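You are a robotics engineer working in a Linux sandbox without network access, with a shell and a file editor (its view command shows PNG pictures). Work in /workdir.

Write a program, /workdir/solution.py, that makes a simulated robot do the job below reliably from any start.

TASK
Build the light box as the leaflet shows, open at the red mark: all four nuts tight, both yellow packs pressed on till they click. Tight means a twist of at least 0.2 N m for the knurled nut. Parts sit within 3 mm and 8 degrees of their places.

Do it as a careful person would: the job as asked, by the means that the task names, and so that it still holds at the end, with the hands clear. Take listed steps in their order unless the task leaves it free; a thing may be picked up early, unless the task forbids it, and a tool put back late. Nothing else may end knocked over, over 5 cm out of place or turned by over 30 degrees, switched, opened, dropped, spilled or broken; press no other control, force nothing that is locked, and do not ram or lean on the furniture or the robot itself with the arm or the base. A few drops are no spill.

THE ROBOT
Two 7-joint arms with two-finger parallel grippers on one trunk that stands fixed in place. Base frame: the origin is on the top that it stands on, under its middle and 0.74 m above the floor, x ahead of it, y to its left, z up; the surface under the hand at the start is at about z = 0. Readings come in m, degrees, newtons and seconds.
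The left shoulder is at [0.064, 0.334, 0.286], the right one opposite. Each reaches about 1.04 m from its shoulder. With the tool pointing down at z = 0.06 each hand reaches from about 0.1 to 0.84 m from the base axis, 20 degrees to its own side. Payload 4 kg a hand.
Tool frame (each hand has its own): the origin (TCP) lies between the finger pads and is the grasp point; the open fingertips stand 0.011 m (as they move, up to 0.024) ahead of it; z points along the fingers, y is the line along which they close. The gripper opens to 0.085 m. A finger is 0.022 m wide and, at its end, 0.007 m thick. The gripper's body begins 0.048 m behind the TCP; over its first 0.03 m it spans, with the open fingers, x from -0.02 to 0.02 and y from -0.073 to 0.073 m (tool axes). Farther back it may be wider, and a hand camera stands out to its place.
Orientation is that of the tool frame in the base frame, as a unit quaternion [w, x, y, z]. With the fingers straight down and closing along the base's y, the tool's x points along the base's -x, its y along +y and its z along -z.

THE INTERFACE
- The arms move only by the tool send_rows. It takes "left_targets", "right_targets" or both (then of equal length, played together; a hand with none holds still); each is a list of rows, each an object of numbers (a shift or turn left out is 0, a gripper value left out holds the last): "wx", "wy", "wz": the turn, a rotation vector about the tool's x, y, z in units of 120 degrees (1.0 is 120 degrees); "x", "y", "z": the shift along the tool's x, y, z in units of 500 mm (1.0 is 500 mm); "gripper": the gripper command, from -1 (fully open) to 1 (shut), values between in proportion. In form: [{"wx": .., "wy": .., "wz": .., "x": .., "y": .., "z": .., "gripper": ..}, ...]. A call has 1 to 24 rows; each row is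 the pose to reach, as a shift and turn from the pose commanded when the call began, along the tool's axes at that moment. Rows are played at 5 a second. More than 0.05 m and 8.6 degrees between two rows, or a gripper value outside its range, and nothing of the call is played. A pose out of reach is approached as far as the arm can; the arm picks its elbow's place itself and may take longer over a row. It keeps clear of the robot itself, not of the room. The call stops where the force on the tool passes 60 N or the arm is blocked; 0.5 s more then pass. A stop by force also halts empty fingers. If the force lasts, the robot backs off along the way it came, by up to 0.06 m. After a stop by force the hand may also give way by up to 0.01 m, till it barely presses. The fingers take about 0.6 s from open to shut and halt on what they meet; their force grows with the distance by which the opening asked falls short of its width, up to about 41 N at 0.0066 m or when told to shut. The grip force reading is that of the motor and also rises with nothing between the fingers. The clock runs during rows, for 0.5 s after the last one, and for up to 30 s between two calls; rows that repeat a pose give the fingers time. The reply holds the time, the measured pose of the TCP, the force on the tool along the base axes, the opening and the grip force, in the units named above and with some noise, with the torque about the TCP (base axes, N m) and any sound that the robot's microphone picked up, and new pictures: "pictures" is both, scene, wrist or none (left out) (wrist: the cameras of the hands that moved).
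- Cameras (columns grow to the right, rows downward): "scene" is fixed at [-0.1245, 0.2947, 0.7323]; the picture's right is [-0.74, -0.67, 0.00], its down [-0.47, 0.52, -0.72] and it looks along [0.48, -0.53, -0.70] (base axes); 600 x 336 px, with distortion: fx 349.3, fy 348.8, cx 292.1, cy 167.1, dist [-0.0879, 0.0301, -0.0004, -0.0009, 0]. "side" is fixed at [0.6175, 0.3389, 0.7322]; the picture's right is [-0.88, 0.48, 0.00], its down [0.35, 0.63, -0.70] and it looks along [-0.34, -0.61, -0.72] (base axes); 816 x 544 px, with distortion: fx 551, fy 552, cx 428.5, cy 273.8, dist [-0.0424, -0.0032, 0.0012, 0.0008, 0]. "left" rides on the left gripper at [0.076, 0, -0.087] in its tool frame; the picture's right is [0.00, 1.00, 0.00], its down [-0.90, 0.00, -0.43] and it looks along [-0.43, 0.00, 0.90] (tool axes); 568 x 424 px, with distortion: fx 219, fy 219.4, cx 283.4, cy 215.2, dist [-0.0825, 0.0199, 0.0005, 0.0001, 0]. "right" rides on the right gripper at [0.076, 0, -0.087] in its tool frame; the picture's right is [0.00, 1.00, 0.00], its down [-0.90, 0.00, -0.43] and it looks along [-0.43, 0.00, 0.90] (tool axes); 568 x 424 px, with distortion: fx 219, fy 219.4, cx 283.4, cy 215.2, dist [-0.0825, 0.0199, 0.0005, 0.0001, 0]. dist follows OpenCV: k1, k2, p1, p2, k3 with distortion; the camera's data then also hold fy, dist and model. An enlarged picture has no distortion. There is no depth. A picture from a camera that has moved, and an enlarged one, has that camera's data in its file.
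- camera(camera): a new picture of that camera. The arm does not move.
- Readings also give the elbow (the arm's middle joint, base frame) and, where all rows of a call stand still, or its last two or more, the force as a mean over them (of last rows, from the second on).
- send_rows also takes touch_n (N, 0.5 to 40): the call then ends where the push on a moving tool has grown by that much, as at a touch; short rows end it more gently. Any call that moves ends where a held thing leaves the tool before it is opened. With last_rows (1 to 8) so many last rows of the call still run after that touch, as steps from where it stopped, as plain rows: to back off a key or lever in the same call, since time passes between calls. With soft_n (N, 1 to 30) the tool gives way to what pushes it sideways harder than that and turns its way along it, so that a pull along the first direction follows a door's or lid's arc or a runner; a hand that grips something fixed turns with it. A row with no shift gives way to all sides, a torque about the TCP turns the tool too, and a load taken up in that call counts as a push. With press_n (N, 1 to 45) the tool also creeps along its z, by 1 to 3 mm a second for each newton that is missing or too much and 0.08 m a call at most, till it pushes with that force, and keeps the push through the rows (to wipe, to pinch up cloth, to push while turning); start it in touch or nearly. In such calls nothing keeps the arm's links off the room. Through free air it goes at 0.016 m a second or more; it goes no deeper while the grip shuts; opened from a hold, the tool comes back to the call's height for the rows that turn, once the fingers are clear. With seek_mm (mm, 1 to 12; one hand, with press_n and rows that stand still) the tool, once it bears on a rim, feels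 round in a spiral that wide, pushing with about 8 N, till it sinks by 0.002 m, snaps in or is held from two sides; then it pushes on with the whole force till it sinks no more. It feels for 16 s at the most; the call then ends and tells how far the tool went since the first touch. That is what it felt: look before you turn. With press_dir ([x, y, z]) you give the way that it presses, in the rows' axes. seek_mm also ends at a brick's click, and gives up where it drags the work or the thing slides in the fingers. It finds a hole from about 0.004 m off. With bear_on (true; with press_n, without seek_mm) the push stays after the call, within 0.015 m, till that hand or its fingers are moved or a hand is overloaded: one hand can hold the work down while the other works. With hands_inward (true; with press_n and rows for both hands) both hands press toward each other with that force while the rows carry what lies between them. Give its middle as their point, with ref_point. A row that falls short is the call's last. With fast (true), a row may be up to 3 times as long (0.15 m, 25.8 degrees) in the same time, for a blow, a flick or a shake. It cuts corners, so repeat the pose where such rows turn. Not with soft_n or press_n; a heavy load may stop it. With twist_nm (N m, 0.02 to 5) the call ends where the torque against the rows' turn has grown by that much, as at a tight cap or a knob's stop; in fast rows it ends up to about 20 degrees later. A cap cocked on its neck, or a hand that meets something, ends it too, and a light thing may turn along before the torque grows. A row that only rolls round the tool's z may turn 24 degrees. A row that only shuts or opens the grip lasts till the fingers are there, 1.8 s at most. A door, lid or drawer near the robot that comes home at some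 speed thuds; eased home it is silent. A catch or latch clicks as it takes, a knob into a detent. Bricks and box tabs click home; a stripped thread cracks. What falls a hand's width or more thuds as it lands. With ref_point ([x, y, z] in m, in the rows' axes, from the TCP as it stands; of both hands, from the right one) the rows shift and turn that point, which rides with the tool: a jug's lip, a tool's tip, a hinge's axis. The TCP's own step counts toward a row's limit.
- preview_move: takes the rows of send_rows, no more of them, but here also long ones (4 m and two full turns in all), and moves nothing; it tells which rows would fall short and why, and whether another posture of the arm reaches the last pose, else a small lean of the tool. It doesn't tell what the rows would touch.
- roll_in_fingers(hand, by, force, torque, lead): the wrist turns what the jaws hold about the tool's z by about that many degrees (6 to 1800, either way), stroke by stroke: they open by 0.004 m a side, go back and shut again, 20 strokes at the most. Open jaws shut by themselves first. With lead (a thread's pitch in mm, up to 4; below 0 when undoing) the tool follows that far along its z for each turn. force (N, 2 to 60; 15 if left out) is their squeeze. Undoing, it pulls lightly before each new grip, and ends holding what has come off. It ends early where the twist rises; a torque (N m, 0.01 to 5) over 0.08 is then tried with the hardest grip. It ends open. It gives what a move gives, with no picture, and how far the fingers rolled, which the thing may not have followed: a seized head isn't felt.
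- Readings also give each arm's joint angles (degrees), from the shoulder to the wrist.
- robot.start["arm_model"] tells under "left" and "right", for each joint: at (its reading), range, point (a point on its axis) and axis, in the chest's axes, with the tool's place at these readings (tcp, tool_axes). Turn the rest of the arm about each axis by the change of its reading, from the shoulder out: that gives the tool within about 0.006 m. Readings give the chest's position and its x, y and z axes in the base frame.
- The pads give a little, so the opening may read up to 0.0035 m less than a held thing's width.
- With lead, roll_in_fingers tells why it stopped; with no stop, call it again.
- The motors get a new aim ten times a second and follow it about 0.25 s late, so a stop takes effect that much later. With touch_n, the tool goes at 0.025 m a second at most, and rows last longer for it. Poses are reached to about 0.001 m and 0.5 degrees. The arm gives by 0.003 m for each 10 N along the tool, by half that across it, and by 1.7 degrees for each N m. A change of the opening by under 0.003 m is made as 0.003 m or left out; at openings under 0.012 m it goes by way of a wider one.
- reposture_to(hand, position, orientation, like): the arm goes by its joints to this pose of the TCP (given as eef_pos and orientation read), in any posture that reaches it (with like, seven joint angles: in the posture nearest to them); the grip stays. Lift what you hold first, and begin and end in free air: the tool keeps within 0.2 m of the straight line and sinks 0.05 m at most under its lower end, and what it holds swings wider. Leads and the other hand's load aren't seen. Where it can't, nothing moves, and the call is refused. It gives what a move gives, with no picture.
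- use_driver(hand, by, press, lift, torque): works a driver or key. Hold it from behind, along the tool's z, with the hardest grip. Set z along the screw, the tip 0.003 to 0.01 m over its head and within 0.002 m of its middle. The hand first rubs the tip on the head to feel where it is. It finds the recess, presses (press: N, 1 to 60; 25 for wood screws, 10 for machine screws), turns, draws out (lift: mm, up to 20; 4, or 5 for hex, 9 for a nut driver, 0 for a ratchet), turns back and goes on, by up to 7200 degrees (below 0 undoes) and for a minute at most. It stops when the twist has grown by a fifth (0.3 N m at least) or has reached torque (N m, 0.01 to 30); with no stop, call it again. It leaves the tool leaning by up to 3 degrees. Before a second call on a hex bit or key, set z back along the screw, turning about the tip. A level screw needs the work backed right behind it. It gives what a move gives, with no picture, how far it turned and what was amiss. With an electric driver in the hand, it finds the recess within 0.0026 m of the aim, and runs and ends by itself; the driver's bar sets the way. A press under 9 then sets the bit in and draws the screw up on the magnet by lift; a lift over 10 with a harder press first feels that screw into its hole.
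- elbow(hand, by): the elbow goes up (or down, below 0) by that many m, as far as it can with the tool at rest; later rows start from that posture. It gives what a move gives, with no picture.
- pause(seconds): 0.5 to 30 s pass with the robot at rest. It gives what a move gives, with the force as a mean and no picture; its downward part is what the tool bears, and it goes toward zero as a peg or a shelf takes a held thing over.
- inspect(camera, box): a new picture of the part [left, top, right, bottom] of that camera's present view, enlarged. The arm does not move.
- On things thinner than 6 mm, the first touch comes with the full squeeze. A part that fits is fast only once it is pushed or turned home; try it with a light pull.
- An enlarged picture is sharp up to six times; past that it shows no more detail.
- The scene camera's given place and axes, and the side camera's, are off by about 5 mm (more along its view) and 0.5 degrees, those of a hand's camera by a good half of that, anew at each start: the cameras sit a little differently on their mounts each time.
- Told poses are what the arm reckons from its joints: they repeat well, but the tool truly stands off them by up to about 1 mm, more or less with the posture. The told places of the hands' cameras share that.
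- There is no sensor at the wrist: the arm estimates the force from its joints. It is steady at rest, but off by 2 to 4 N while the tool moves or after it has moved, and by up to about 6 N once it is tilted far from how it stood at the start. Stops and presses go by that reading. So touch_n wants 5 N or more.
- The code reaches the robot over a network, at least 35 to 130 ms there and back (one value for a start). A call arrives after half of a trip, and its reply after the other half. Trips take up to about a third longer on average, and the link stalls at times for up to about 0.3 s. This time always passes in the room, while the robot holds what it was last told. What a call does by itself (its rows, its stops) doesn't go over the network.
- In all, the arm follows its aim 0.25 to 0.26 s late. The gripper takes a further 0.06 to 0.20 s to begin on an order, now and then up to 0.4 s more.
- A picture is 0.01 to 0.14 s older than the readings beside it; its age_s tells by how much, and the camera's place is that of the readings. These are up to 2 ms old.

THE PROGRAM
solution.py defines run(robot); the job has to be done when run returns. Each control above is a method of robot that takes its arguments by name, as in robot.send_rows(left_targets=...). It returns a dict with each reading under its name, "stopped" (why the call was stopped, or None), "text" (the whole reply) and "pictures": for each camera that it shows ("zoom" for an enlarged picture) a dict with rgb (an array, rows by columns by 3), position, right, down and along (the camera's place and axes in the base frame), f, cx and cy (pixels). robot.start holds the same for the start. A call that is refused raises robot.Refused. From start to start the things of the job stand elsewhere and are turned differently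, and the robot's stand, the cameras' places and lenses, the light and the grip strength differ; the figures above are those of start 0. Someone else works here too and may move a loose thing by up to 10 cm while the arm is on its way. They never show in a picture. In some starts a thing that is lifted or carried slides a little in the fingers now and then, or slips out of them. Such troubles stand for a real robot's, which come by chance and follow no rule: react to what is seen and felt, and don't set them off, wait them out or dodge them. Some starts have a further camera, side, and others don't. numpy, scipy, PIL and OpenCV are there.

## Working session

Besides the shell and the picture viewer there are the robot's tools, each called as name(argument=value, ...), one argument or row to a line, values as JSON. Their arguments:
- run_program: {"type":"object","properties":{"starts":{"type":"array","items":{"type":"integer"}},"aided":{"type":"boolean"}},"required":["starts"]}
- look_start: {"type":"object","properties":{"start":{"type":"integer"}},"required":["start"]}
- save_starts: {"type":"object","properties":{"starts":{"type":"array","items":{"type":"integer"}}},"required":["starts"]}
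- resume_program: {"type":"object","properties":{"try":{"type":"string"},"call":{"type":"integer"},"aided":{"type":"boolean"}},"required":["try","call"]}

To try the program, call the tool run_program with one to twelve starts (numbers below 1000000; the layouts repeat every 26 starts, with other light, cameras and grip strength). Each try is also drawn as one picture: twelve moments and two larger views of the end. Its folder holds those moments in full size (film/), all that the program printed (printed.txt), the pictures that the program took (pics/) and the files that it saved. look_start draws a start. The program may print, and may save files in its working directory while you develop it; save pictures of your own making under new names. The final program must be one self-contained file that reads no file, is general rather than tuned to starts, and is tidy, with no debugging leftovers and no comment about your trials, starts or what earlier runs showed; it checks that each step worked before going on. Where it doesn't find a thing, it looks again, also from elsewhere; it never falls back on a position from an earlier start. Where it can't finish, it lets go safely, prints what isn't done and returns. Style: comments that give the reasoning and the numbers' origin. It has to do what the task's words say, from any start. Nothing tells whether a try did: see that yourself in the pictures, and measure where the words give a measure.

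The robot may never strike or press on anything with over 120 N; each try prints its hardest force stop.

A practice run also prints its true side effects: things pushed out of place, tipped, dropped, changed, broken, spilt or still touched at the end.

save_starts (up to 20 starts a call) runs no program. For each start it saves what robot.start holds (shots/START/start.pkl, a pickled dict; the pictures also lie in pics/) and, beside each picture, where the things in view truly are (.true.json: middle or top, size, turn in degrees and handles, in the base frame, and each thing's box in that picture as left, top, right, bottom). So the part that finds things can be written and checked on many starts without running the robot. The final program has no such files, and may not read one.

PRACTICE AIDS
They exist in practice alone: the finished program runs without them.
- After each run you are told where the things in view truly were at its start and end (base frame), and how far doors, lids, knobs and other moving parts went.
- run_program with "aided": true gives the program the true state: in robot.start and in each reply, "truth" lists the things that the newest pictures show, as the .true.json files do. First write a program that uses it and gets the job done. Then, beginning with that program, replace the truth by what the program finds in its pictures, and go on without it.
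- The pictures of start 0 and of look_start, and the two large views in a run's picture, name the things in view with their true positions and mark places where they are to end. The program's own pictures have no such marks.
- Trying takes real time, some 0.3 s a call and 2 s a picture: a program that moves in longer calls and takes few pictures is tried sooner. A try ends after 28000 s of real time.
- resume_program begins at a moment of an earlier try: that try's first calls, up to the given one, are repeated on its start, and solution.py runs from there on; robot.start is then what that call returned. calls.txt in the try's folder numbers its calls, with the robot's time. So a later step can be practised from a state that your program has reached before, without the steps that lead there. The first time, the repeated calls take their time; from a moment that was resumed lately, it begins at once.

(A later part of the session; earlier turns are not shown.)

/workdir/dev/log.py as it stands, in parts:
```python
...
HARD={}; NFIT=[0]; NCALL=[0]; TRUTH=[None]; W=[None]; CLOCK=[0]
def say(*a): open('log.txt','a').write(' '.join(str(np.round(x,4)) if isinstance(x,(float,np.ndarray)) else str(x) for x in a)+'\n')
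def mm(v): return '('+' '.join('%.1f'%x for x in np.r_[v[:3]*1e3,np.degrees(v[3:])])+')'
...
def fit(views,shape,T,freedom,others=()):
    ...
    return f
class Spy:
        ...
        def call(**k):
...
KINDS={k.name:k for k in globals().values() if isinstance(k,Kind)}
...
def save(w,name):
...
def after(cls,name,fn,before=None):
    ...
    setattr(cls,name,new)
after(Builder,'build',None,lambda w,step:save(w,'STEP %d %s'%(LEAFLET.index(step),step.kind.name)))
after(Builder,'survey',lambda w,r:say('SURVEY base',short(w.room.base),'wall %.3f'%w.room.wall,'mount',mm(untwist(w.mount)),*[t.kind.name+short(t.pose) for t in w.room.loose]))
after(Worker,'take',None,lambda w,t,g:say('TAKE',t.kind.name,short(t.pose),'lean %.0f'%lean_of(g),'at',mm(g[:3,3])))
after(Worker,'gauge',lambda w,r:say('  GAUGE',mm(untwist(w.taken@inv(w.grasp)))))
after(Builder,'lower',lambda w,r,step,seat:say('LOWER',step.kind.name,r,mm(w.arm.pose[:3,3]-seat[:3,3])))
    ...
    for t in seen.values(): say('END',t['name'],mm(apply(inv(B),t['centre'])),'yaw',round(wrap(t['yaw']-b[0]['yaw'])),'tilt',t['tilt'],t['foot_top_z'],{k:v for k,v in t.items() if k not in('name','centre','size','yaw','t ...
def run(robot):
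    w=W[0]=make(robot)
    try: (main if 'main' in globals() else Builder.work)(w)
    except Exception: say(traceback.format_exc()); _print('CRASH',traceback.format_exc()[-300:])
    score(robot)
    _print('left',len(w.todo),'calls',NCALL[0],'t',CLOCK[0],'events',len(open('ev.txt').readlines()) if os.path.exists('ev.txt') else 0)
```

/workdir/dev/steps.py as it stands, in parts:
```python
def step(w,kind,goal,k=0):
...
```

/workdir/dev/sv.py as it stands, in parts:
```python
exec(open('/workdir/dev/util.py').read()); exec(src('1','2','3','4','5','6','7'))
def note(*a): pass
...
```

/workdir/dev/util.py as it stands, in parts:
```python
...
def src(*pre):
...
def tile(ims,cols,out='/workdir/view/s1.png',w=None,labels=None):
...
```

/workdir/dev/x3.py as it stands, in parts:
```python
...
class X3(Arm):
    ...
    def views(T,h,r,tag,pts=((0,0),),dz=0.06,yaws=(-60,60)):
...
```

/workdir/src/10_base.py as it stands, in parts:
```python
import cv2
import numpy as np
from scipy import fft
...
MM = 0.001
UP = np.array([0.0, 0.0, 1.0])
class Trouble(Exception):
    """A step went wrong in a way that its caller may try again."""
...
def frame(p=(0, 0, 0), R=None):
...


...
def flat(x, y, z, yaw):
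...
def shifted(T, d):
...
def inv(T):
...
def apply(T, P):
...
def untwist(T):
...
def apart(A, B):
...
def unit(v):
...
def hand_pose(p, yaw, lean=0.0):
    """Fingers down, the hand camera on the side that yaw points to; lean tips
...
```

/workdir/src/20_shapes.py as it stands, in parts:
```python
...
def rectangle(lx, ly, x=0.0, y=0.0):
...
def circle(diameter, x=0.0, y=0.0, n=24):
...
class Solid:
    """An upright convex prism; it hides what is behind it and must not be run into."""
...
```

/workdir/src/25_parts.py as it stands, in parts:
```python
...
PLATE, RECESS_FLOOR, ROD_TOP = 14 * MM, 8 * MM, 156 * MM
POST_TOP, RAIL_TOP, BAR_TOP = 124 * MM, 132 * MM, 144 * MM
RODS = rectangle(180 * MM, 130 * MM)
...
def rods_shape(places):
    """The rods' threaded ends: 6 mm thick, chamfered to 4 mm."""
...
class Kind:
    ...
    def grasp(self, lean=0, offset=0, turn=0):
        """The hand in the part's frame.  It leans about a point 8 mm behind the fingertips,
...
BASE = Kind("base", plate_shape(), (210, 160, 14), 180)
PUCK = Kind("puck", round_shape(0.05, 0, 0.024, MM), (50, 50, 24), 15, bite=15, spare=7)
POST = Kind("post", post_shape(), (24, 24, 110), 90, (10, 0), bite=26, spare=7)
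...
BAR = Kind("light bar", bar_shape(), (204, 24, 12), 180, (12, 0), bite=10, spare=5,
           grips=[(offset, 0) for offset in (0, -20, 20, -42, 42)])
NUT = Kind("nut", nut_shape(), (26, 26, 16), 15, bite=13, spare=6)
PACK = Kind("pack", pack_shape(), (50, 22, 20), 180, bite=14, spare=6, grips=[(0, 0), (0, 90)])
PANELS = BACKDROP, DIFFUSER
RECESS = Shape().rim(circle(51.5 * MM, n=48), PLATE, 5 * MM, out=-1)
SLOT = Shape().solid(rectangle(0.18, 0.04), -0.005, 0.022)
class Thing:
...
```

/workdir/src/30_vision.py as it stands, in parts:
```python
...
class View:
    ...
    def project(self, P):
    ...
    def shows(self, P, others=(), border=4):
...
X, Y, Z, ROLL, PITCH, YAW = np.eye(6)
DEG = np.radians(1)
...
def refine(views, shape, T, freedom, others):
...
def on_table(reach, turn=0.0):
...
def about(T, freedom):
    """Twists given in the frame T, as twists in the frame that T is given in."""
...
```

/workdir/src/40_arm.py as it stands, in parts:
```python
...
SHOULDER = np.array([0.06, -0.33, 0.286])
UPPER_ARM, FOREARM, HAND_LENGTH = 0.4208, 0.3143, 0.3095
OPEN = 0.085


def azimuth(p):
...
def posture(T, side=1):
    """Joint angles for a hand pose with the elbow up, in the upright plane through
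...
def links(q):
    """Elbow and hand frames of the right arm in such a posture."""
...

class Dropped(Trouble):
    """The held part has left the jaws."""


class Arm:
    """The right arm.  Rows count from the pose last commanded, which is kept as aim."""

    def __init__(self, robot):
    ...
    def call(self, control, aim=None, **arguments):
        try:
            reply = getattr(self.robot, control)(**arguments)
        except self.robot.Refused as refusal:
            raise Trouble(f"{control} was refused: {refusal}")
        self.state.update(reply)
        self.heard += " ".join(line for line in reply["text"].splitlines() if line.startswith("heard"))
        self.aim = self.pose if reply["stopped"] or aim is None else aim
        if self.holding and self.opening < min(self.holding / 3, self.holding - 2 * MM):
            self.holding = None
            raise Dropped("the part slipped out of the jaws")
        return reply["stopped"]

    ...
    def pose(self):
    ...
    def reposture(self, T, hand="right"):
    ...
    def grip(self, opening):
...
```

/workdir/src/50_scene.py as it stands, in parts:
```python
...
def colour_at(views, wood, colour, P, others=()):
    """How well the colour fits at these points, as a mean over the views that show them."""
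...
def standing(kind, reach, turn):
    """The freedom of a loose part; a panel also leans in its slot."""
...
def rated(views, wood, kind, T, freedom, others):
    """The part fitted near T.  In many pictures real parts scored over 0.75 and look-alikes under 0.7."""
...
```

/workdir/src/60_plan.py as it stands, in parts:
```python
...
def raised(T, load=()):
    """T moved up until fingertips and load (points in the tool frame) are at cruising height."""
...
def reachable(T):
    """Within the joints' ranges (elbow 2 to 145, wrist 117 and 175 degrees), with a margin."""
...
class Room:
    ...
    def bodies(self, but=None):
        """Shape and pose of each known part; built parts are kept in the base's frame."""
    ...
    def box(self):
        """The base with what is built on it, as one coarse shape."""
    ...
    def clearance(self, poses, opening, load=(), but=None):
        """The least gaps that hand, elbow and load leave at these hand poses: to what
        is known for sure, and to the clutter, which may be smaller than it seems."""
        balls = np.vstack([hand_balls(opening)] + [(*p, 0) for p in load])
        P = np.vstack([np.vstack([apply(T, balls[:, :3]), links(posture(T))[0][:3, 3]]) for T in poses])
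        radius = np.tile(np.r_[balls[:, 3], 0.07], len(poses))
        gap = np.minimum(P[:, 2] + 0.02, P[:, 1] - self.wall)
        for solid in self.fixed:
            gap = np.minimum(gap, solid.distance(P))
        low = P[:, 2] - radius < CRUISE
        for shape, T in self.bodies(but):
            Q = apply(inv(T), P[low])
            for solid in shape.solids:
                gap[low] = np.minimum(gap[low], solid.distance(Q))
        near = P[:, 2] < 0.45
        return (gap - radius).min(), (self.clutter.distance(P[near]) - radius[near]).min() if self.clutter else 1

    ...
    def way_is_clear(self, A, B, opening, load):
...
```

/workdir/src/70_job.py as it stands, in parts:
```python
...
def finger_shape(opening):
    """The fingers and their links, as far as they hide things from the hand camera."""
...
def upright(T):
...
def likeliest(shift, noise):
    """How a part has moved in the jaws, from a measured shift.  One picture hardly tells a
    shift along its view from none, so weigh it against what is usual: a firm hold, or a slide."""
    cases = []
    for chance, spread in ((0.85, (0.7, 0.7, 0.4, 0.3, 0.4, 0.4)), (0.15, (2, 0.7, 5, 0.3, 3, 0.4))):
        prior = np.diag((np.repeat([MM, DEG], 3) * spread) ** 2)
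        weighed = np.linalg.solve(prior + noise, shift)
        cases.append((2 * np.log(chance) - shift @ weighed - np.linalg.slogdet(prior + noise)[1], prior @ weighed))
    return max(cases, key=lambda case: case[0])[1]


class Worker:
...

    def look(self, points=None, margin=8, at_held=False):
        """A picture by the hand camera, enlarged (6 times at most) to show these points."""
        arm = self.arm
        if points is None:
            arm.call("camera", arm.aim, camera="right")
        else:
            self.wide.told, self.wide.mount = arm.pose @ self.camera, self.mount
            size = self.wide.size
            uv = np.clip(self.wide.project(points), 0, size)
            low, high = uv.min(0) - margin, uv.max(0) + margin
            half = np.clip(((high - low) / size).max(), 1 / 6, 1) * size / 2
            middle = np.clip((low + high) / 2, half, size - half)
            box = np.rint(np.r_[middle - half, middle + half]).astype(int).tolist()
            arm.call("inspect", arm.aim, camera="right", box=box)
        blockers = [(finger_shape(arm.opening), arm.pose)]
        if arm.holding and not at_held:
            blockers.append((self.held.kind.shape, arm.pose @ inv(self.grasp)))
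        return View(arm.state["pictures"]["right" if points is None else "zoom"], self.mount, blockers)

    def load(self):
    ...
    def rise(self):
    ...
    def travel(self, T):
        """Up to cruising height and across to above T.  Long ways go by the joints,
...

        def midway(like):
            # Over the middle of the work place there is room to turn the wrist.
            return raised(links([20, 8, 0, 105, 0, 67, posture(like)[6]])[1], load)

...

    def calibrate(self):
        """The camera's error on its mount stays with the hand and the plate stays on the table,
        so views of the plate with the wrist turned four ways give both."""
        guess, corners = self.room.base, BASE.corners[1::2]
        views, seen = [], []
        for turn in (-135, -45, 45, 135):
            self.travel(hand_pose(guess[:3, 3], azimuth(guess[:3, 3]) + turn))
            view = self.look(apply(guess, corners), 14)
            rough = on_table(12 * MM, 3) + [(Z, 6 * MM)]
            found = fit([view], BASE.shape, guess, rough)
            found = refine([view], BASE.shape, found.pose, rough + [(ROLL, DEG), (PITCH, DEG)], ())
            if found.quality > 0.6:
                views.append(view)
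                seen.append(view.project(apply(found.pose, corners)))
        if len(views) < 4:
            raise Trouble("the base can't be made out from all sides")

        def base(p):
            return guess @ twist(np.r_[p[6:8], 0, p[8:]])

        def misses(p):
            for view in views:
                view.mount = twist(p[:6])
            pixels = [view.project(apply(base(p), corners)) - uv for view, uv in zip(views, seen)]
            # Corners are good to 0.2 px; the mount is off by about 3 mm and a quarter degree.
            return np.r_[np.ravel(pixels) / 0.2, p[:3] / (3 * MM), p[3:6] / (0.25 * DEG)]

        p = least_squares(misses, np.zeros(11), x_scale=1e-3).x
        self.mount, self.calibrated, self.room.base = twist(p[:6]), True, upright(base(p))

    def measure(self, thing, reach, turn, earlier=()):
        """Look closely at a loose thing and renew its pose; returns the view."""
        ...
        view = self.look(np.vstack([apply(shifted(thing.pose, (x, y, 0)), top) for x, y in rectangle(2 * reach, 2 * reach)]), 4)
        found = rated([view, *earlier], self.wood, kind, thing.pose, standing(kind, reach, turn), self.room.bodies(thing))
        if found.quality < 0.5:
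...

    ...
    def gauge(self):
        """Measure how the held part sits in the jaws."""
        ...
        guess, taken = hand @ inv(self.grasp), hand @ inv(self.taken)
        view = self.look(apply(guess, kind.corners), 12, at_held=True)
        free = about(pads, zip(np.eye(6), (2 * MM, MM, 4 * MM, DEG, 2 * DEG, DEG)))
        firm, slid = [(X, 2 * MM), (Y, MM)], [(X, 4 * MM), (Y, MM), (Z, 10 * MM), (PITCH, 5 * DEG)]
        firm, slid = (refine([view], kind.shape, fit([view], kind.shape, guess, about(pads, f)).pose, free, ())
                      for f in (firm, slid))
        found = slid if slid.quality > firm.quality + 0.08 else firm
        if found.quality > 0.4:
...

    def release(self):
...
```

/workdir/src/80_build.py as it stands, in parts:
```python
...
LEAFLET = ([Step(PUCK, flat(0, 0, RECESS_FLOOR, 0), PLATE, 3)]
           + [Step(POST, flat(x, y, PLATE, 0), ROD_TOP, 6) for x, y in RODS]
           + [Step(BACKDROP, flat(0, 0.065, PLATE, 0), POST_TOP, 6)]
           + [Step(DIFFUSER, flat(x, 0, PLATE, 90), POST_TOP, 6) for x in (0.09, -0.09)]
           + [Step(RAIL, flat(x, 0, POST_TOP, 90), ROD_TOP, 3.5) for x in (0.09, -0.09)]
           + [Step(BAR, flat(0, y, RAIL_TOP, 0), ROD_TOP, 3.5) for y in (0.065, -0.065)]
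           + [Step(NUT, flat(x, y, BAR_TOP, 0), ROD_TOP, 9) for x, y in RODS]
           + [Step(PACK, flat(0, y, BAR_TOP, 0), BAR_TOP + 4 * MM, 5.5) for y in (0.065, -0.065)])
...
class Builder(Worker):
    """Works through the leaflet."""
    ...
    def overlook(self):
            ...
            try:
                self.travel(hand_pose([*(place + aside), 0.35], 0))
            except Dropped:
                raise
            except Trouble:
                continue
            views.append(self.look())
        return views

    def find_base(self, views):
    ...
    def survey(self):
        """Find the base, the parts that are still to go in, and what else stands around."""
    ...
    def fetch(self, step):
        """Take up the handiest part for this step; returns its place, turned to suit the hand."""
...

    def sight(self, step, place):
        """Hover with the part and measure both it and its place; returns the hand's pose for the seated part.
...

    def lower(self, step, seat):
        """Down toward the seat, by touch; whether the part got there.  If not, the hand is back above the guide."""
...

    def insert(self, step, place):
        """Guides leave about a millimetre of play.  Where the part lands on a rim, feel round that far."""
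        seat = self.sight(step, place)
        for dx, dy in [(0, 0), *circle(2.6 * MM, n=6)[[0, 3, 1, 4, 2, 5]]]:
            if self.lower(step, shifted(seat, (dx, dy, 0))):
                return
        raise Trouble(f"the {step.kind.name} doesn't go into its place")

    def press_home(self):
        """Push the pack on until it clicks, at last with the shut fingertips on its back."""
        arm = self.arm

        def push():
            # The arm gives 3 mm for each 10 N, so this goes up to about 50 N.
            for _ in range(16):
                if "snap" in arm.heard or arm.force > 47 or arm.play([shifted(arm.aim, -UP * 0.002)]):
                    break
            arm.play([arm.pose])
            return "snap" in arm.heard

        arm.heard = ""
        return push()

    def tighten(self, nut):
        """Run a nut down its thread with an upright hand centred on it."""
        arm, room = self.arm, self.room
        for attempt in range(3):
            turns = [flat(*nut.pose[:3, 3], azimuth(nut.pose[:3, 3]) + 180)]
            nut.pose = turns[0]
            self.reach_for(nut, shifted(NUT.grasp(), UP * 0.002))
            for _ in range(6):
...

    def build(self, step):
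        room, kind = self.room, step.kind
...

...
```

```bash
cd /workdir && cat > dev/ck.py <<'E'
exec(open('/workdir/dev/util.py').read()); exec(src()); exec(open('/workdir/dev/log.py').read().replace("def say(*a): open('log.txt','a').write(","def say(*a): sys.stdout.write("))
print=_print
def ck(run,n):
    class Up(pickle.Unpickler):
        def persistent_load(s,p): return KINDS[p[1]] if p[0]=='kind' else LEAFLET[p[1]] if p[0]=='step' else None
    _,d=Up(io.BytesIO(zlib.decompress(open(f'/workdir/runs/{run}/ck/{n}.pkl','rb').read()))).load()
    w=Builder.__new__(Builder); w.__dict__.update(d)
    if w.room.clutter: w.room.clutter.gaps=w.room.clutter.gaps*.002
    return w
def heights(w):
    h=(w.room.clutter.gaps<=0).sum(2); im=cv2.applyColorMap(np.uint8(h*4),cv2.COLORMAP_TURBO); im[h==0]=0
    return cv2.resize(im[::-1,::-1],None,fx=3,fy=3,interpolation=0)
E
cat > /tmp/a.py <<'E'
exec(open('/workdir/dev/ck.py').read())
w=ck('022_start0',44); r=w.room
A=w.arm.aim; B=raised(flat(.4869,-.4564,.01,-2.1)@POST.grasp())
a,b=posture(A),posture(B); print(a,b)
for t in np.linspace(0,1,10):
    T=links(a+(b-a)*t)[1]; print(T[:3,3]*1e3,np.array(r.clearance([T],.038))*1e3)
cks=sorted(int(f.split('/')[-1][:-4]) for f in glob.glob('/workdir/runs/022_start0/ck/*'))
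tile([heights(w),heights(ck('022_start0',cks[2]))],2)
E
python /tmp/a.py
```

```text
[24.16 21.24  0.   98.28  9.47 69.08 43.25] [-16.49  23.23   0.    94.08   0.    62.69  14.39]
[ 427.63 -217.21  220.78] [216.97  44.  ]
[ 440.   -239.08  219.9 ] [215.98  24.  ]
[ 451.24 -262.26  219.2 ] [215.18   0.  ]
[ 461.23 -286.71  218.67] [ 38.62 -12.  ]
[ 469.81 -312.38  218.3 ] [ 38.31 -18.  ]
[ 476.86 -339.22  218.11] [ 38.24 -29.  ]
[ 482.23 -367.14  218.08] [38.4 -5. ]
[ 485.78 -396.06  218.22] [51.53  9.  ]
[ 487.38 -425.85  218.53] [146.41  19.  ]
[ 486.9 -456.4  219. ] [114.89  43.  ]
```

View /workdir/view/s1.png

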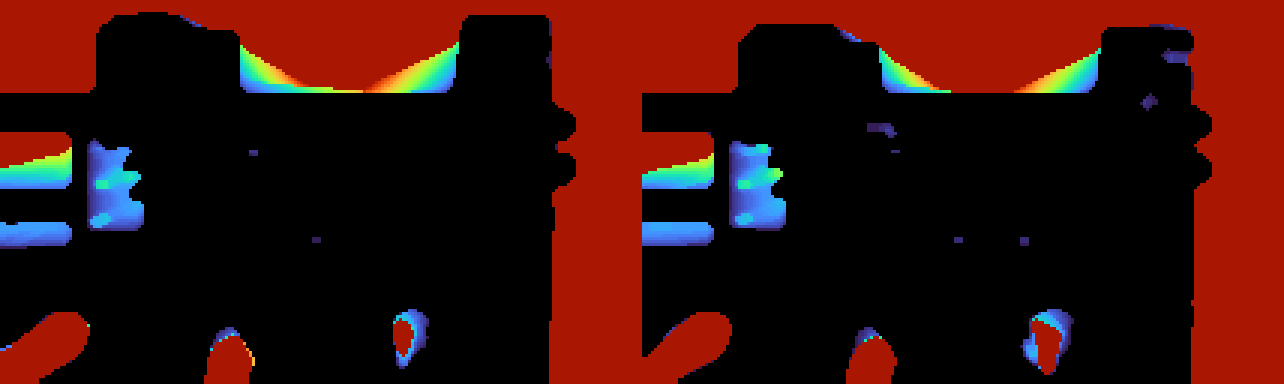

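```bash
cd /workdir && python - <<'E'
def sub(p,a,b):
    s=open(p).read(); assert s.count(a)==1,(p,a,s.count(a)); open(p,'w').write(s.replace(a,b))
sub('src/10_base.py','import cv2\n','from itertools import combinations\n\nimport cv2\n')
sub('src/60_plan.py','0.07], len(poses))','ELBOW], len(poses))')
sub('src/40_arm.py','OPEN = 0.085\n','ELBOW = 0.078  # its housing reaches 0.07 m from the told point\nOPEN = 0.085\n')
s=open('src/70_job.py').read()
a=s.index("        def midway(like):"); b=s.index("    def calibrate(self):")
s=s[:a]+'''        def handy(T):
            out = (T[:3, 3] - SHOULDER) * [1, 1, 0]
            return shifted(T, unit(out) * 0.33 - out)

        def midway(T):
            # Over the middle of the work place there is room to turn the wrist.
            return raised(links([20, 8, 0, 105, 0, 67, posture(T)[6]])[1], load)

        detours = [S for S in (handy(arm.aim), midway(arm.aim), midway(goal), handy(goal)) if reachable(S)]
        for stops in ([*some, goal] for n in range(5) for some in combinations(detours, n)):
            if all(self.room.way_is_clear(A, B, arm.opening, load) for A, B in zip([arm.aim] + stops, stops)):
                try:
                    if any(arm.reposture(S) for S in stops):
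                        raise Trouble("the arm was stopped on its way")
                    return
                except Refused:
                    continue
        raise Trouble("the arm found no free way")

'''+s[b:]
open('src/70_job.py','w').write(s)
sub('src/40_arm.py','''class Dropped(Trouble):
    """The held part has left the jaws."""
''','''class Dropped(Trouble):
    """The held part has left the jaws."""


class Refused(Trouble):
    """The robot wouldn't carry out a call; nothing has moved."""
''')
sub('src/40_arm.py','raise Trouble(f"{control} was refused','raise Refused(f"{control} was refused')
sub('src/70_job.py','''found = rated([view, *earlier], self.wood, kind, thing.pose, standing(kind, reach, turn), self.room.bodies(thing))''',
 '''others = self.room.bodies(thing) + [(SLOT, thing.pose)] * (kind in PANELS)
        found = fit([view, *earlier], kind.shape, thing.pose, standing(kind, reach, turn), others)''')
sub('src/70_job.py','''    def look(self, points=None, margin=8, at_held=False):
        """A picture by the hand camera, enlarged (6 times at most) to show these points."""
        arm = self.arm
        if points is None:
            arm.call("camera", arm.aim, camera="right")
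        else:
            self.wide.told, self.wide.mount = arm.pose @ self.camera, self.mount
            size = self.wide.size
            uv = np.clip(self.wide.project(points), 0, size)
''','''    def foresee(self, hand):
        """The hand camera's view from this pose, without its picture."""
        view = self.wide
        view.told, view.mount, view.blockers = hand @ self.camera, self.mount, [(finger_shape(self.arm.opening), hand)]
        if self.arm.holding:
            view.blockers.append((self.held.kind.shape, hand @ inv(self.grasp)))
        return view

    def look(self, points=None, margin=8, at_held=False):
        """A picture by the hand camera, enlarged (6 times at most) to show these points."""
        arm = self.arm
        if points is None:
            arm.call("camera", arm.aim, camera="right")
        else:
            size = self.wide.size
            uv = np.clip(self.foresee(arm.pose).project(points), 0, size)
''')
sub('src/70_job.py','''        blockers = [(finger_shape(arm.opening), arm.pose)]
        if arm.holding and not at_held:
            blockers.append((self.held.kind.shape, arm.pose @ inv(self.grasp)))
''','''        blockers = self.foresee(arm.pose).blockers[:1 if at_held else 2]
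''')
sub('src/70_job.py','''        firm, slid = [(X, 2 * MM), (Y, MM)], [(X, 4 * MM), (Y, MM), (Z, 10 * MM), (PITCH, 5 * DEG)]
        firm, slid = (refine([view], kind.shape, fit([view], kind.shape, guess, about(pads, f)).pose, free, ())
                      for f in (firm, slid))
''','''        firm = fit([view], kind.shape, guess, about(pads, [(X, 2 * MM), (Y, MM)]))
        slid = fit([view], kind.shape, shifted(taken, -UP * kind.bite * 0.4),
                   about(pads, [(X, 4 * MM), (Y, MM), (Z, kind.bite * 0.6), (PITCH, 5 * DEG)]))
        firm, slid = (refine([view], kind.shape, f.pose, free, ()) for f in (firm, slid))
''')
sub('src/70_job.py','view = self.look(apply(guess, kind.corners), 12, at_held=True)','view = self.look(apply(guess, kind.corners), 16, at_held=True)')
sub('src/70_job.py','(2, 0.7, 5, 0.3, 3, 0.4)','(2, 0.7, 8, 0.3, 3, 0.4)')

p='src/80_build.py'; s=open(p).read()
s=s.replace("ROD_TOP, 6) for","ROD_TOP, 28) for").replace("POST_TOP, 6)","POST_TOP, 30)").replace("ROD_TOP, 3.5)","ROD_TOP, 9)")
s=s.replace('''            try:
                self.travel(hand_pose([*(place + aside), 0.35], 0))
            except Dropped:
                raise
            except Trouble:
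                continue
            views.append(self.look())
''','''            # Close to the shoulder the elbow swings back, where it may meet the wall.
            poses = [hand_pose([*(place + aside + [ahead, 0]), 0.35], 0) for ahead in np.arange(5) * 0.025]
            self.travel(max(poses, key=lambda T: min(room.clearance([T], self.arm.opening, self.load())[0], 0.015)))
            views.append(self.look())
''')
a=s.index("    def sight(self"); b=s.index("    def lower(self")
s=s[:a]+'''    def guide(self, kind, place):
        """What leads the part to its place: the recess, the bar, or the rod or post at the camera's end.
        Returns its shape, its pose on the base, points that the camera must see, and its play."""
        if kind is PUCK:
            return RECESS, frame(), RECESS.points[::6, 0], on_table(3 * MM)
        if kind is PACK:
            return BAR.shape, shifted(place, -UP * BAR.height), PACK.corners[::2] * 1.2 + UP * BAR.height, on_table(3 * MM, 1)
        end = apply(place, self.grasp[:3, 0] * [kind.length / 2, 0, 0])
        x, y = min(RODS, key=lambda rod: np.linalg.norm(rod - end[:2]))
        if kind in PANELS:
            return POST.shape, frame((x, y, PLATE)), POST.corners[1::2], on_table(2 * MM, 3)
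        tip = Solid(rectangle(8 * MM, 8 * MM), max(place[2, 3], POST_TOP), ROD_TOP)
        return rods_shape([(0, 0)]), frame((x, y, 0)), tip.corners, on_table(2 * MM)

    def sight(self, kind, place):
        """Hover with the part and measure both it and its guide; returns the hand's pose for the seated part.
        One camera sees both from one spot, so most of its error drops out."""
        room = self.room
        shape, at, points, play = self.guide(kind, place)
        hand = raised(room.base @ place @ self.grasp, self.load())

        def merit(T):
            free = reachable(T) and room.clearance([T], self.arm.opening, self.load())[0] > 5 * MM
            return free, self.foresee(T).shows(apply(room.base @ at, points)).sum()

        # Stand no farther back or aside than it takes to see past the held part.
        steps = [(0, 0), (12, 0), (25, 0), (40, 0)] + [(back, side) for back in (0, 25) for side in (25, -25, 45, -45)]
        self.travel(max((shifted(hand, upright(hand)[:3, :2] @ [-back, side] * MM) for back, side in steps), key=merit))
        self.gauge()
        found = fit([self.look()], room.box(), room.base, on_table(6 * MM, 2))
        if found.quality < 0.4:
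            raise Trouble("the base isn't where it was")
        room.base = found.pose
        guess = room.base @ at
        others = [(s, T) for s, T in room.bodies() if s is not BASE.shape and (s is not shape or apart(T, guess) > 5 * MM)]
        found = fit([self.look(apply(guess, points), 10)], shape, guess, play, others)
        return shifted(room.base @ place, (found.pose - guess)[:3, 3] * (found.quality > 0.5)) @ self.grasp

'''+s[b:]
a=s.index("    def insert(self"); b=s.index("    def press_home")
s=s[:a]+'''    def insert(self, step, place):
        """Guides leave about a millimetre of play.  If the part lands on a rim, measure
        again, since it may have slid in the jaws, and then feel round that far."""
        ring = circle(2.6 * MM, n=6)[[0, 3, 1, 4, 2, 5]]
        for offsets in ([(0, 0)], [(0, 0), *ring]):
            seat = self.sight(step.kind, place)
            if any(self.lower(step, shifted(seat, (x, y, 0))) for x, y in offsets):
                return
        raise Trouble(f"the {step.kind.name} doesn't go into its place")

    def spot(self, step):
        """The part of this step if the hand camera, from above its place, sees it there; else None."""
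        room, kind = self.room, step.kind
        T = shifted(room.base @ step.place, UP * 6.6 * MM * (kind is NUT))
        view = self.look(apply(T, kind.corners), 14)
        found = fit([view], kind.shape, T, on_table(2 * MM, 0 if kind.round else 1) + [(Z, 3 * MM)], room.bodies())
        self.seen = found.quality, colour_at([view], self.wood, kind.name, apply(found.pose, kind.skin), room.bodies())
        return Thing(kind, found.pose) if found.quality > 0.6 else None

    def hover(self, step):
        p = (self.room.base @ step.place)[:3, 3]
        self.arm.grip(0.05)
        self.travel(hand_pose(p, azimuth(p)))

'''+s[b:]
s=s.replace('''            turns = [flat(*nut.pose[:3, 3], azimuth(nut.pose[:3, 3]) + 180)]
            nut.pose = turns[0]
''','''            nut.pose = flat(*nut.pose[:3, 3], azimuth(nut.pose[:3, 3]))
''')
a=s.index("    def build(self"); b=s.index("def run(robot)")
s=s[:a]+'''    def build(self, step, unsure):
        room, kind = self.room, step.kind
        part = None
        if unsure and room.built and not self.arm.holding:
            self.hover(step)
            part = self.spot(step)
        if part is None:
            if not self.arm.holding:
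                self.place = self.fetch(step)
            self.insert(step, self.place)
            if kind is PACK and not self.press_home():
                self.rise()
                raise Trouble("the pack didn't click")
            part = Thing(kind, upright(self.arm.pose @ inv(self.grasp)))
            self.release()
            if not self.spot(step):
                print("not seen in its place:", kind.name)
        if kind is NUT:
            self.tighten(part)
        room.built.append(Thing(kind, step.place))

    def work(self):
        if not self.surveys:
            self.arm.reposture(hand_pose([0.3, 0.55, 0.36], 40), "left")
        failures, unsure = 0, not self.surveys
        while self.todo and failures < 4:
            try:
                if unsure:
                    self.survey()
                self.build(self.todo[0], unsure)
            except Trouble as trouble:
                print(f"{self.todo[0].kind.name}: {trouble}")
                failures, unsure = failures + 1, True
            else:
                self.todo.pop(0)
                failures, unsure = 0, False


'''+s[b:]
open(p,'w').write(s)

p='dev/log.py'; s=open(p).read()
s=s.replace("lambda w,step:save(","lambda w,step,*a:save(")
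s=s.replace("after(Worker,'gauge',lambda w,r:say('  GAUGE',mm(untwist(w.taken@inv(w.grasp)))))",'''def near_truth(p):
    c=[(np.linalg.norm(t['centre']-p),i,t) for i,t in enumerate(TRUTH[0] or []) if t['name']!='light box base']
    if c and min(c)[0]<.04: t=min(c)[2]; return 'TRUE-EST',mm(t['centre']-p),'tilt',t['tilt']
    return ()
after(Worker,'gauge',lambda w,r:say('  GAUGE',mm(untwist(w.taken@inv(w.grasp))),*near_truth(apply(w.arm.pose@inv(w.grasp),UP*w.held.kind.height/2))))
after(Builder,'spot',lambda w,r,step:say('SPOT',sys._getframe(2).f_code.co_name,step.kind.name,np.round(w.seen,2),*near_truth(apply(w.room.base@step.place,UP*step.kind.height/2))))''')
s+='''
def negative(w,step,*a):
    w.hover(step); w.spot(step)
'''
open(p,'w').write(s)
open('dev/neg.py','w').write("\nafter(Builder,'fetch',None,negative)\n")
E
./build.sh dev/log.py dev/neg.py && python -c "import solution"
```

```text
(no output)
```

run_program(
  starts=[0,2,3,5,9,10,12,13],
  aided=true,
)

```text
start 0: the program ran to its end; ended at 1719 s after 559 calls; force stops 0; side effects: none; picture: runs/023_start0/film.png
truly, at the start (base frame, m): light box base middle [0.426, -0.219, 0.078], turned -93.0 degrees; grooved post middle [0.486, -0.456, 0.065], turned -92.0 degrees; grooved post middle [0.484, -0.526, 0.065], turned -92.0 degrees; grooved post middle [0.422, -0.454, 0.065], turned -92.0 degrees; grooved post middle [0.42, -0.524, 0.065], turned -92.0 degrees; diffuser panel middle [0.4, 0.035, 0.059], turned -78.0 degrees; diffuser panel middle [0.439, 0.043, 0.059], turned -78.0 degrees; backdrop panel middle [0.478, 0.052, 0.059], turned -78.0 degrees; sample puck middle [0.318, -0.583, 0.012], turned -4.0 degrees; top rail middle [0.232, 0.046,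 0.016], turned -82.0 degrees; light bar middle [0.152, -0.117, 0.008], turned 86.0 degrees; top rail middle [0.287, 0.054, 0.016], turned -82.0 degrees; light bar middle [0.298, -0.238, 0.02], turned -91.0 degrees; knurled nut middle [0.207, -0.362, 0.008], turned 105.0 degrees; knurled nut middle [0.248, -0.434, 0.008], turned 54.0 degrees; knurled nut middle [0.269, -0.382, 0.008], turned 88.0 degrees
truly, at the end (base frame, m): light box base middle [0.426, -0.219, 0.078], turned -93.0 degrees; grooved post middle [0.366, -0.126, 0.069], turned -93.0 degrees; grooved post middle [0.486, -0.313, 0.069], turned -3.0 degrees; grooved post middle [0.356, -0.305, 0.069], turned -94.0 degrees; grooved post middle [0.496, -0.133, 0.069], turned 87.0 degrees; diffuser panel middle [0.421, -0.31, 0.068], turned 177.0 degrees; diffuser panel middle [0.431, -0.13, 0.068], turned 177.0 degrees; backdrop panel middle [0.491, -0.223, 0.068], turned 87.0 degrees; sample puck middle [0.426, -0.22, 0.02], turned 8.0 degrees; top rail middle [0.421, -0.309, 0.128], turned 177.0 degrees; light bar middle [0.491, -0.223, 0.14], turned 86.0 degrees; top rail middle [0.432, -0.13, 0.128], turned 177.0 degrees; light bar middle [0.362, -0.216, 0.14], turned -94.0 degrees; knurled nut middle [0.496, -0.133, 0.152], turned -141.0 degrees; knurled nut middle [0.486, -0.313, 0.152], turned -58.0 degrees; knurled nut middle [0.356, -0.305, 0.152], turned 172.0 degrees
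left 0 calls 557 t 1718.2 events 1

start 2: the program ran to its end; ended at 1720 s after 589 calls; force stops 0; side effects: none; picture: runs/023_start2/film.png
truly, at the start (base frame, m): light box base middle [0.424, -0.24, 0.078], turned 84.0 degrees; grooved post middle [0.492, -0.413, 0.065], turned -103.0 degrees; grooved post middle [0.477, -0.481, 0.065], turned -103.0 degrees; grooved post middle [0.43, -0.399, 0.065], turned -103.0 degrees; grooved post middle [0.415, -0.467, 0.065], turned -103.0 degrees; diffuser panel middle [0.388, 0.0, 0.059], turned -87.0 degrees; diffuser panel middle [0.428, 0.002, 0.059], turned -87.0 degrees; backdrop panel middle [0.468, 0.004, 0.059], turned -87.0 degrees; sample puck middle [0.346, -0.577, 0.012], turned -131.0 degrees; top rail middle [0.258, 0.006, 0.016], turned -97.0 degrees; light bar middle [0.171, -0.139, 0.008], turned 81.0 degrees; top rail middle [0.314, 0.0, 0.016], turned -97.0 degrees; light bar middle [0.154, -0.452, 0.008], turned -81.0 degrees; knurled nut middle [0.288, -0.359, 0.008], turned -35.0 degrees; knurled nut middle [0.222, -0.394, 0.008], turned 129.0 degrees; knurled nut middle [0.274, -0.414, 0.008], turned 87.0 degrees
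truly, at the end (base frame, m): light box base middle [0.425, -0.24, 0.078], turned 84.0 degrees; grooved post middle [0.351, -0.323, 0.069], turned -7.0 degrees; grooved post middle [0.48, -0.337, 0.069], turned -96.0 degrees; grooved post middle [0.369, -0.144, 0.069], turned -96.0 degrees; grooved post middle [0.499, -0.158, 0.069], turned 84.0 degrees; diffuser panel middle [0.435, -0.151, 0.068], turned 174.0 degrees; diffuser panel middle [0.416, -0.33, 0.068], turned 174.0 degrees; backdrop panel middle [0.361, -0.233, 0.068], turned -96.0 degrees; sample puck middle [0.425, -0.24, 0.02], turned -152.0 degrees; top rail middle [0.434, -0.151, 0.128], turned 174.0 degrees; light bar middle [0.36, -0.234, 0.14], turned 84.0 degrees; top rail middle [0.415, -0.33, 0.128], turned 174.0 degrees; light bar middle [0.49, -0.247, 0.14], turned -96.0 degrees; knurled nut middle [0.351, -0.323, 0.152], turned 103.0 degrees; knurled nut middle [0.369, -0.144, 0.152], turned -152.0 degrees; knurled nut middle [0.498, -0.158, 0.152], turned -141.0 degrees
left 0 calls 587 t 1719.3 events 2

start 3: the program ran to its end; ended at 857 s after 545 calls; force stops 0; side effects: box bar1 is still touched; picture: runs/023_start3/film.png
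truly, at the start (base frame, m): light box base middle [0.42, -0.216, 0.078], turned 90.0 degrees; grooved post middle [0.488, -0.448, 0.065], turned -95.0 degrees; grooved post middle [0.482, -0.518, 0.065], turned -95.0 degrees; grooved post middle [0.424, -0.442, 0.065], turned -95.0 degrees; grooved post middle [0.418, -0.512, 0.065], turned -95.0 degrees; diffuser panel middle [0.403, 0.031, 0.059], turned -102.0 degrees; diffuser panel middle [0.442, 0.022, 0.059], turned -102.0 degrees; backdrop panel middle [0.481, 0.014, 0.059], turned -102.0 degrees; sample puck middle [0.28, -0.591, 0.012], turned 50.0 degrees; top rail middle [0.218, 0.016, 0.016], turned -129.0 degrees; light bar middle [0.243, -0.234, 0.02], turned -86.0 degrees; top rail middle [0.261, -0.02, 0.016], turned -129.0 degrees; light bar middle [0.145, -0.285, 0.008], turned 88.0 degrees; knurled nut middle [0.257, -0.495, 0.008], turned 3.0 degrees; knurled nut middle [0.433, -0.37, 0.008], turned -154.0 degrees; knurled nut middle [0.258, -0.395, 0.008], turned -167.0 degrees
truly, at the end (base frame, m): light box base middle [0.42, -0.216, 0.078], turned 90.0 degrees; grooved post middle [0.486, -0.306, 0.069], turned -89.0 degrees; grooved post middle [0.354, -0.126, 0.069], turned -90.0 degrees; grooved post middle [0.484, -0.126, 0.069], turned 90.0 degrees; grooved post middle [0.355, -0.307, 0.069], turned -91.0 degrees; diffuser panel middle [0.419, -0.126, 0.068], turned -180.0 degrees; diffuser panel middle [0.42, -0.307, 0.075], turned -180.0 degrees; backdrop panel middle [0.386, -0.241, 0.033], turned -41.0 degrees; sample puck middle [0.42, -0.216, 0.02], turned 79.0 degrees; top rail middle [0.419, -0.306, 0.133], turned -180.0 degrees; light bar middle [0.355, -0.217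, 0.142], turned -90.0 degrees; top rail middle [0.42, -0.127, 0.128], turned -179.0 degrees; light bar middle [0.483, -0.224, 0.172], turned 90.0 degrees; knurled nut middle [0.257, -0.495, 0.008], turned 3.0 degrees; knurled nut middle [0.433, -0.37, 0.008], turned -154.0 degrees; knurled nut middle [0.258, -0.395, 0.008], turned -167.0 degrees
left 7 calls 543 t 857.0 events 4

start 5: the program ran to its end; ended at 1808 s after 643 calls; force stops 0; side effects: none; picture: runs/023_start5/film.png
truly, at the start (base frame, m): light box base middle [0.427, -0.018, 0.078], turned -88.0 degrees; grooved post middle [0.476, -0.183, 0.065], turned -90.0 degrees; grooved post middle [0.477, -0.253, 0.065], turned -90.0 degrees; grooved post middle [0.412, -0.184, 0.065], turned -90.0 degrees; grooved post middle [0.413, -0.254, 0.065], turned -90.0 degrees; diffuser panel middle [0.413, 0.227, 0.059], turned -98.0 degrees; diffuser panel middle [0.453, 0.222, 0.059], turned -98.0 degrees; backdrop panel middle [0.492, 0.217, 0.059], turned -98.0 degrees; sample puck middle [0.404, -0.333, 0.012], turned -99.0 degrees; top rail middle [0.21, 0.194, 0.016], turned -79.0 degrees; light bar middle [0.218, -0.017, 0.02], turned -92.0 degrees; top rail middle [0.265, 0.205, 0.016], turned -79.0 degrees; light bar middle [0.272, -0.019, 0.02], turned -92.0 degrees; knurled nut middle [0.104, -0.197, 0.008], turned 103.0 degrees; knurled nut middle [0.292, -0.371, 0.008], turned 7.0 degrees; knurled nut middle [0.295, -0.207, 0.008], turned -95.0 degrees
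truly, at the end (base frame, m): light box base middle [0.427, -0.018, 0.078], turned -89.0 degrees; grooved post middle [0.49, 0.074, 0.069], turned 0.0 degrees; grooved post middle [0.36, 0.071, 0.069], turned 2.0 degrees; grooved post middle [0.493, -0.106, 0.069], turned 92.0 degrees; grooved post middle [0.364, -0.109, 0.069], turned -89.0 degrees; diffuser panel middle [0.428, -0.108, 0.068], turned -179.0 degrees; diffuser panel middle [0.425, 0.073, 0.068], turned -179.0 degrees; backdrop panel middle [0.492, -0.016, 0.068], turned -89.0 degrees; sample puck middle [0.427, -0.018, 0.02], turned 158.0 degrees; top rail middle [0.429, -0.108, 0.128], turned -179.0 degrees; light bar middle [0.492, -0.017, 0.14], turned -89.0 degrees; top rail middle [0.425, 0.072, 0.128], turned -179.0 degrees; light bar middle [0.362, -0.018, 0.14], turned -89.0 degrees; knurled nut middle [0.49, 0.074, 0.152], turned 100.0 degrees; knurled nut middle [0.364, -0.109, 0.152], turned 39.0 degrees; knurled nut middle [0.36, 0.071, 0.152], turned -78.0 degrees
left 0 calls 641 t 1808.0 events 3

start 9: the program ran to its end; ended at 1742 s after 571 calls; force stops 0; side effects: none; picture: runs/023_start9/film.png
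truly, at the start (base frame, m): light box base middle [0.415, -0.042, 0.078], turned -90.0 degrees; grooved post middle [0.471, -0.183, 0.065], turned -86.0 degrees; grooved post middle [0.476, -0.253, 0.065], turned -86.0 degrees; grooved post middle [0.407, -0.188, 0.065], turned -86.0 degrees; grooved post middle [0.413, -0.258, 0.065], turned -86.0 degrees; diffuser panel middle [0.378, 0.231, 0.059], turned -100.0 degrees; diffuser panel middle [0.417, 0.224, 0.059], turned -100.0 degrees; backdrop panel middle [0.456, 0.217, 0.059], turned -100.0 degrees; sample puck middle [0.507, -0.387, 0.012], turned -165.0 degrees; top rail middle [0.19, 0.212, 0.016], turned -92.0 degrees; light bar middle [0.238, -0.005, 0.02], turned -94.0 degrees; top rail middle [0.246, 0.21, 0.016], turned -92.0 degrees; light bar middle [0.292, -0.008, 0.02], turned -94.0 degrees; knurled nut middle [0.19, -0.179, 0.008], turned -151.0 degrees; knurled nut middle [0.077, -0.117, 0.008], turned 176.0 degrees; knurled nut middle [0.271, -0.219, 0.008], turned -174.0 degrees
truly, at the end (base frame, m): light box base middle [0.415, -0.042, 0.078], turned -90.0 degrees; grooved post middle [0.481, 0.047, 0.069], turned 180.0 degrees; grooved post middle [0.351, 0.048, 0.069], turned -1.0 degrees; grooved post middle [0.48, -0.133, 0.069], turned 89.0 degrees; grooved post middle [0.35, -0.131, 0.069], turned -91.0 degrees; diffuser panel middle [0.415, -0.132, 0.068], turned 180.0 degrees; diffuser panel middle [0.416, 0.048, 0.068], turned 180.0 degrees; backdrop panel middle [0.481, -0.042, 0.068], turned -90.0 degrees; sample puck middle [0.415, -0.042, 0.02], turned -45.0 degrees; top rail middle [0.414, -0.132, 0.128], turned 180.0 degrees; light bar middle [0.48, -0.043, 0.14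], turned 90.0 degrees; top rail middle [0.416, 0.049, 0.128], turned 180.0 degrees; light bar middle [0.351, -0.041, 0.14], turned -90.0 degrees; knurled nut middle [0.35, -0.132, 0.152], turned -122.0 degrees; knurled nut middle [0.481, 0.048, 0.152], turned -96.0 degrees; knurled nut middle [0.351, 0.048, 0.152], turned -104.0 degrees
left 2 calls 569 t 1741.1 events 6

start 10: the program ran to its end; ended at 1821 s after 633 calls; force stops 0; side effects: none; picture: runs/023_start10/film.png
truly, at the start (base frame, m): light box base middle [0.426, -0.014, 0.078], turned -93.0 degrees; grooved post middle [0.494, -0.184, 0.065], turned -92.0 degrees; grooved post middle [0.491, -0.254, 0.065], turned -92.0 degrees; grooved post middle [0.43, -0.181, 0.065], turned -92.0 degrees; grooved post middle [0.428, -0.251, 0.065], turned -92.0 degrees; diffuser panel middle [0.386, 0.237, 0.059], turned -87.0 degrees; diffuser panel middle [0.426, 0.239, 0.059], turned -87.0 degrees; backdrop panel middle [0.466, 0.241, 0.059], turned -87.0 degrees; sample puck middle [0.048, -0.204, 0.012], turned -53.0 degrees; top rail middle [0.262, 0.211, 0.016], turned -81.0 degrees; light bar middle [0.237, 0.015, 0.02], turned -103.0 degrees; top rail middle [0.317, 0.22, 0.016], turned -81.0 degrees; light bar middle [0.151, 0.065, 0.008], turned -97.0 degrees; knurled nut middle [0.142, -0.079, 0.008], turned 28.0 degrees; knurled nut middle [0.251, -0.318, 0.008], turned -17.0 degrees; knurled nut middle [0.358, -0.281, 0.008], turned 132.0 degrees
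truly, at the end (base frame, m): light box base middle [0.426, -0.014, 0.078], turned -93.0 degrees; grooved post middle [0.495, 0.073, 0.069], turned 179.0 degrees; grooved post middle [0.365, 0.079, 0.069], turned -3.0 degrees; grooved post middle [0.487, -0.107, 0.069], turned 88.0 degrees; grooved post middle [0.357, -0.101, 0.069], turned -93.0 degrees; diffuser panel middle [0.421, -0.104, 0.068], turned 177.0 degrees; diffuser panel middle [0.43, 0.075, 0.068], turned 177.0 degrees; backdrop panel middle [0.491, -0.018, 0.068], turned -93.0 degrees; sample puck middle [0.426, -0.015, 0.02], turned -11.0 degrees; top rail middle [0.423, -0.104, 0.128], turned 177.0 degrees; light bar middle [0.491, -0.017, 0.14], turned -93.0 degrees; top rail middle [0.431, 0.076, 0.128], turned 177.0 degrees; light bar middle [0.362, -0.011, 0.14], turned -93.0 degrees; knurled nut middle [0.357, -0.101, 0.152], turned 5.0 degrees; knurled nut middle [0.495, 0.073, 0.152], turned 68.0 degrees; knurled nut middle [0.365, 0.079, 0.152], turned 176.0 degrees
left 1 calls 631 t 1820.4 events 5

start 12: the program ran to its end; ended at 1749 s after 594 calls; force stops 0; side effects: none; picture: runs/023_start12/film.png
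truly, at the start (base frame, m): light box base middle [0.408, -0.311, 0.078], turned -90.0 degrees; grooved post middle [0.471, -0.523, 0.065], turned -89.0 degrees; grooved post middle [0.472, -0.593, 0.065], turned -89.0 degrees; grooved post middle [0.407, -0.524, 0.065], turned -89.0 degrees; grooved post middle [0.408, -0.594, 0.065], turned -89.0 degrees; diffuser panel middle [0.405, -0.086, 0.059], turned -79.0 degrees; diffuser panel middle [0.444, -0.079, 0.059], turned -79.0 degrees; backdrop panel middle [0.484, -0.071, 0.059], turned -79.0 degrees; sample puck middle [0.3, -0.683, 0.012], turned -41.0 degrees; top rail middle [0.213, -0.117, 0.016], turned -59.0 degrees; light bar middle [0.232, -0.311, 0.02], turned -89.0 degrees; top rail middle [0.261, -0.087, 0.016], turned -59.0 degrees; light bar middle [0.225, -0.463, 0.008], turned 1.0 degrees; knurled nut middle [0.237, -0.519, 0.008], turned -43.0 degrees; knurled nut middle [0.112, -0.52, 0.008], turned -49.0 degrees; knurled nut middle [0.306, -0.507, 0.008], turned -79.0 degrees
truly, at the end (base frame, m): light box base middle [0.408, -0.312, 0.078], turned -90.0 degrees; grooved post middle [0.343, -0.222, 0.069], turned -90.0 degrees; grooved post middle [0.473, -0.402, 0.069], turned -90.0 degrees; grooved post middle [0.343, -0.401, 0.069], turned -90.0 degrees; grooved post middle [0.473, -0.222, 0.069], turned 0.0 degrees; diffuser panel middle [0.408, -0.402, 0.068], turned 180.0 degrees; diffuser panel middle [0.408, -0.222, 0.068], turned 180.0 degrees; backdrop panel middle [0.473, -0.312, 0.068], turned -90.0 degrees; sample puck middle [0.408, -0.311, 0.02], turned -71.0 degrees; top rail middle [0.408, -0.402, 0.128], turned 180.0 degrees; light bar middle [0.473, -0.311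, 0.14], turned -90.0 degrees; top rail middle [0.409, -0.222, 0.128], turned 180.0 degrees; light bar middle [0.343, -0.312, 0.14], turned 90.0 degrees; knurled nut middle [0.473, -0.222, 0.152], turned -84.0 degrees; knurled nut middle [0.472, -0.402, 0.152], turned -119.0 degrees; knurled nut middle [0.342, -0.402, 0.152], turned -167.0 degrees
left 0 calls 592 t 1748.3 events 1

start 13: the program ran to its end; ended at 701 s after 384 calls; force stops 0; side effects: none; picture: runs/023_start13/film.png
truly, at the start (base frame, m): light box base middle [0.42, -0.22, 0.078], turned -77.0 degrees; grooved post middle [0.483, -0.427, 0.065], turned -100.0 degrees; grooved post middle [0.47, -0.496, 0.065], turned -100.0 degrees; grooved post middle [0.42, -0.415, 0.065], turned -100.0 degrees; grooved post middle [0.407, -0.484, 0.065], turned -100.0 degrees; diffuser panel middle [0.416, 0.037, 0.059], turned -87.0 degrees; diffuser panel middle [0.456, 0.04, 0.059], turned -87.0 degrees; backdrop panel middle [0.495, 0.042, 0.059], turned -87.0 degrees; sample puck middle [0.137, -0.193, 0.012], turned 98.0 degrees; top rail middle [0.155, -0.049, 0.016], turned -67.0 degrees; light bar middle [0.23, -0.23, 0.02], turned -90.0 degrees; top rail middle [0.207, -0.027, 0.016], turned -67.0 degrees; light bar middle [0.162, -0.387, 0.008], turned -85.0 degrees; knurled nut middle [0.23, -0.427, 0.008], turned -79.0 degrees; knurled nut middle [0.225, -0.544, 0.008], turned 121.0 degrees; knurled nut middle [0.285, -0.384, 0.008], turned -39.0 degrees
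truly, at the end (base frame, m): light box base middle [0.421, -0.22, 0.078], turned -77.0 degrees; grooved post middle [0.377, -0.323, 0.069], turned -77.0 degrees; grooved post middle [0.504, -0.294, 0.069], turned -77.0 degrees; grooved post middle [0.337, -0.147, 0.069], turned -78.0 degrees; grooved post middle [0.464, -0.118, 0.069], turned 13.0 degrees; diffuser panel middle [0.441, -0.309, 0.068], turned -167.0 degrees; diffuser panel middle [0.402, -0.133, 0.068], turned -167.0 degrees; backdrop panel middle [0.485, -0.206, 0.068], turned -77.0 degrees; sample puck middle [0.421, -0.22, 0.02], turned 141.0 degrees; top rail middle [0.401, -0.133, 0.128], turned 13.0 degrees; light bar middle [0.484, -0.206, 0.14], turned -77.0 degrees; top rail middle [0.441, -0.308, 0.128], turned -167.0 degrees; light bar middle [0.162, -0.387, 0.008], turned -85.0 degrees; knurled nut middle [0.23, -0.427, 0.008], turned -79.0 degrees; knurled nut middle [0.225, -0.544, 0.008], turned 121.0 degrees; knurled nut middle [0.285, -0.384, 0.008], turned -39.0 degrees
left 7 calls 382 t 700.1 events 4
```

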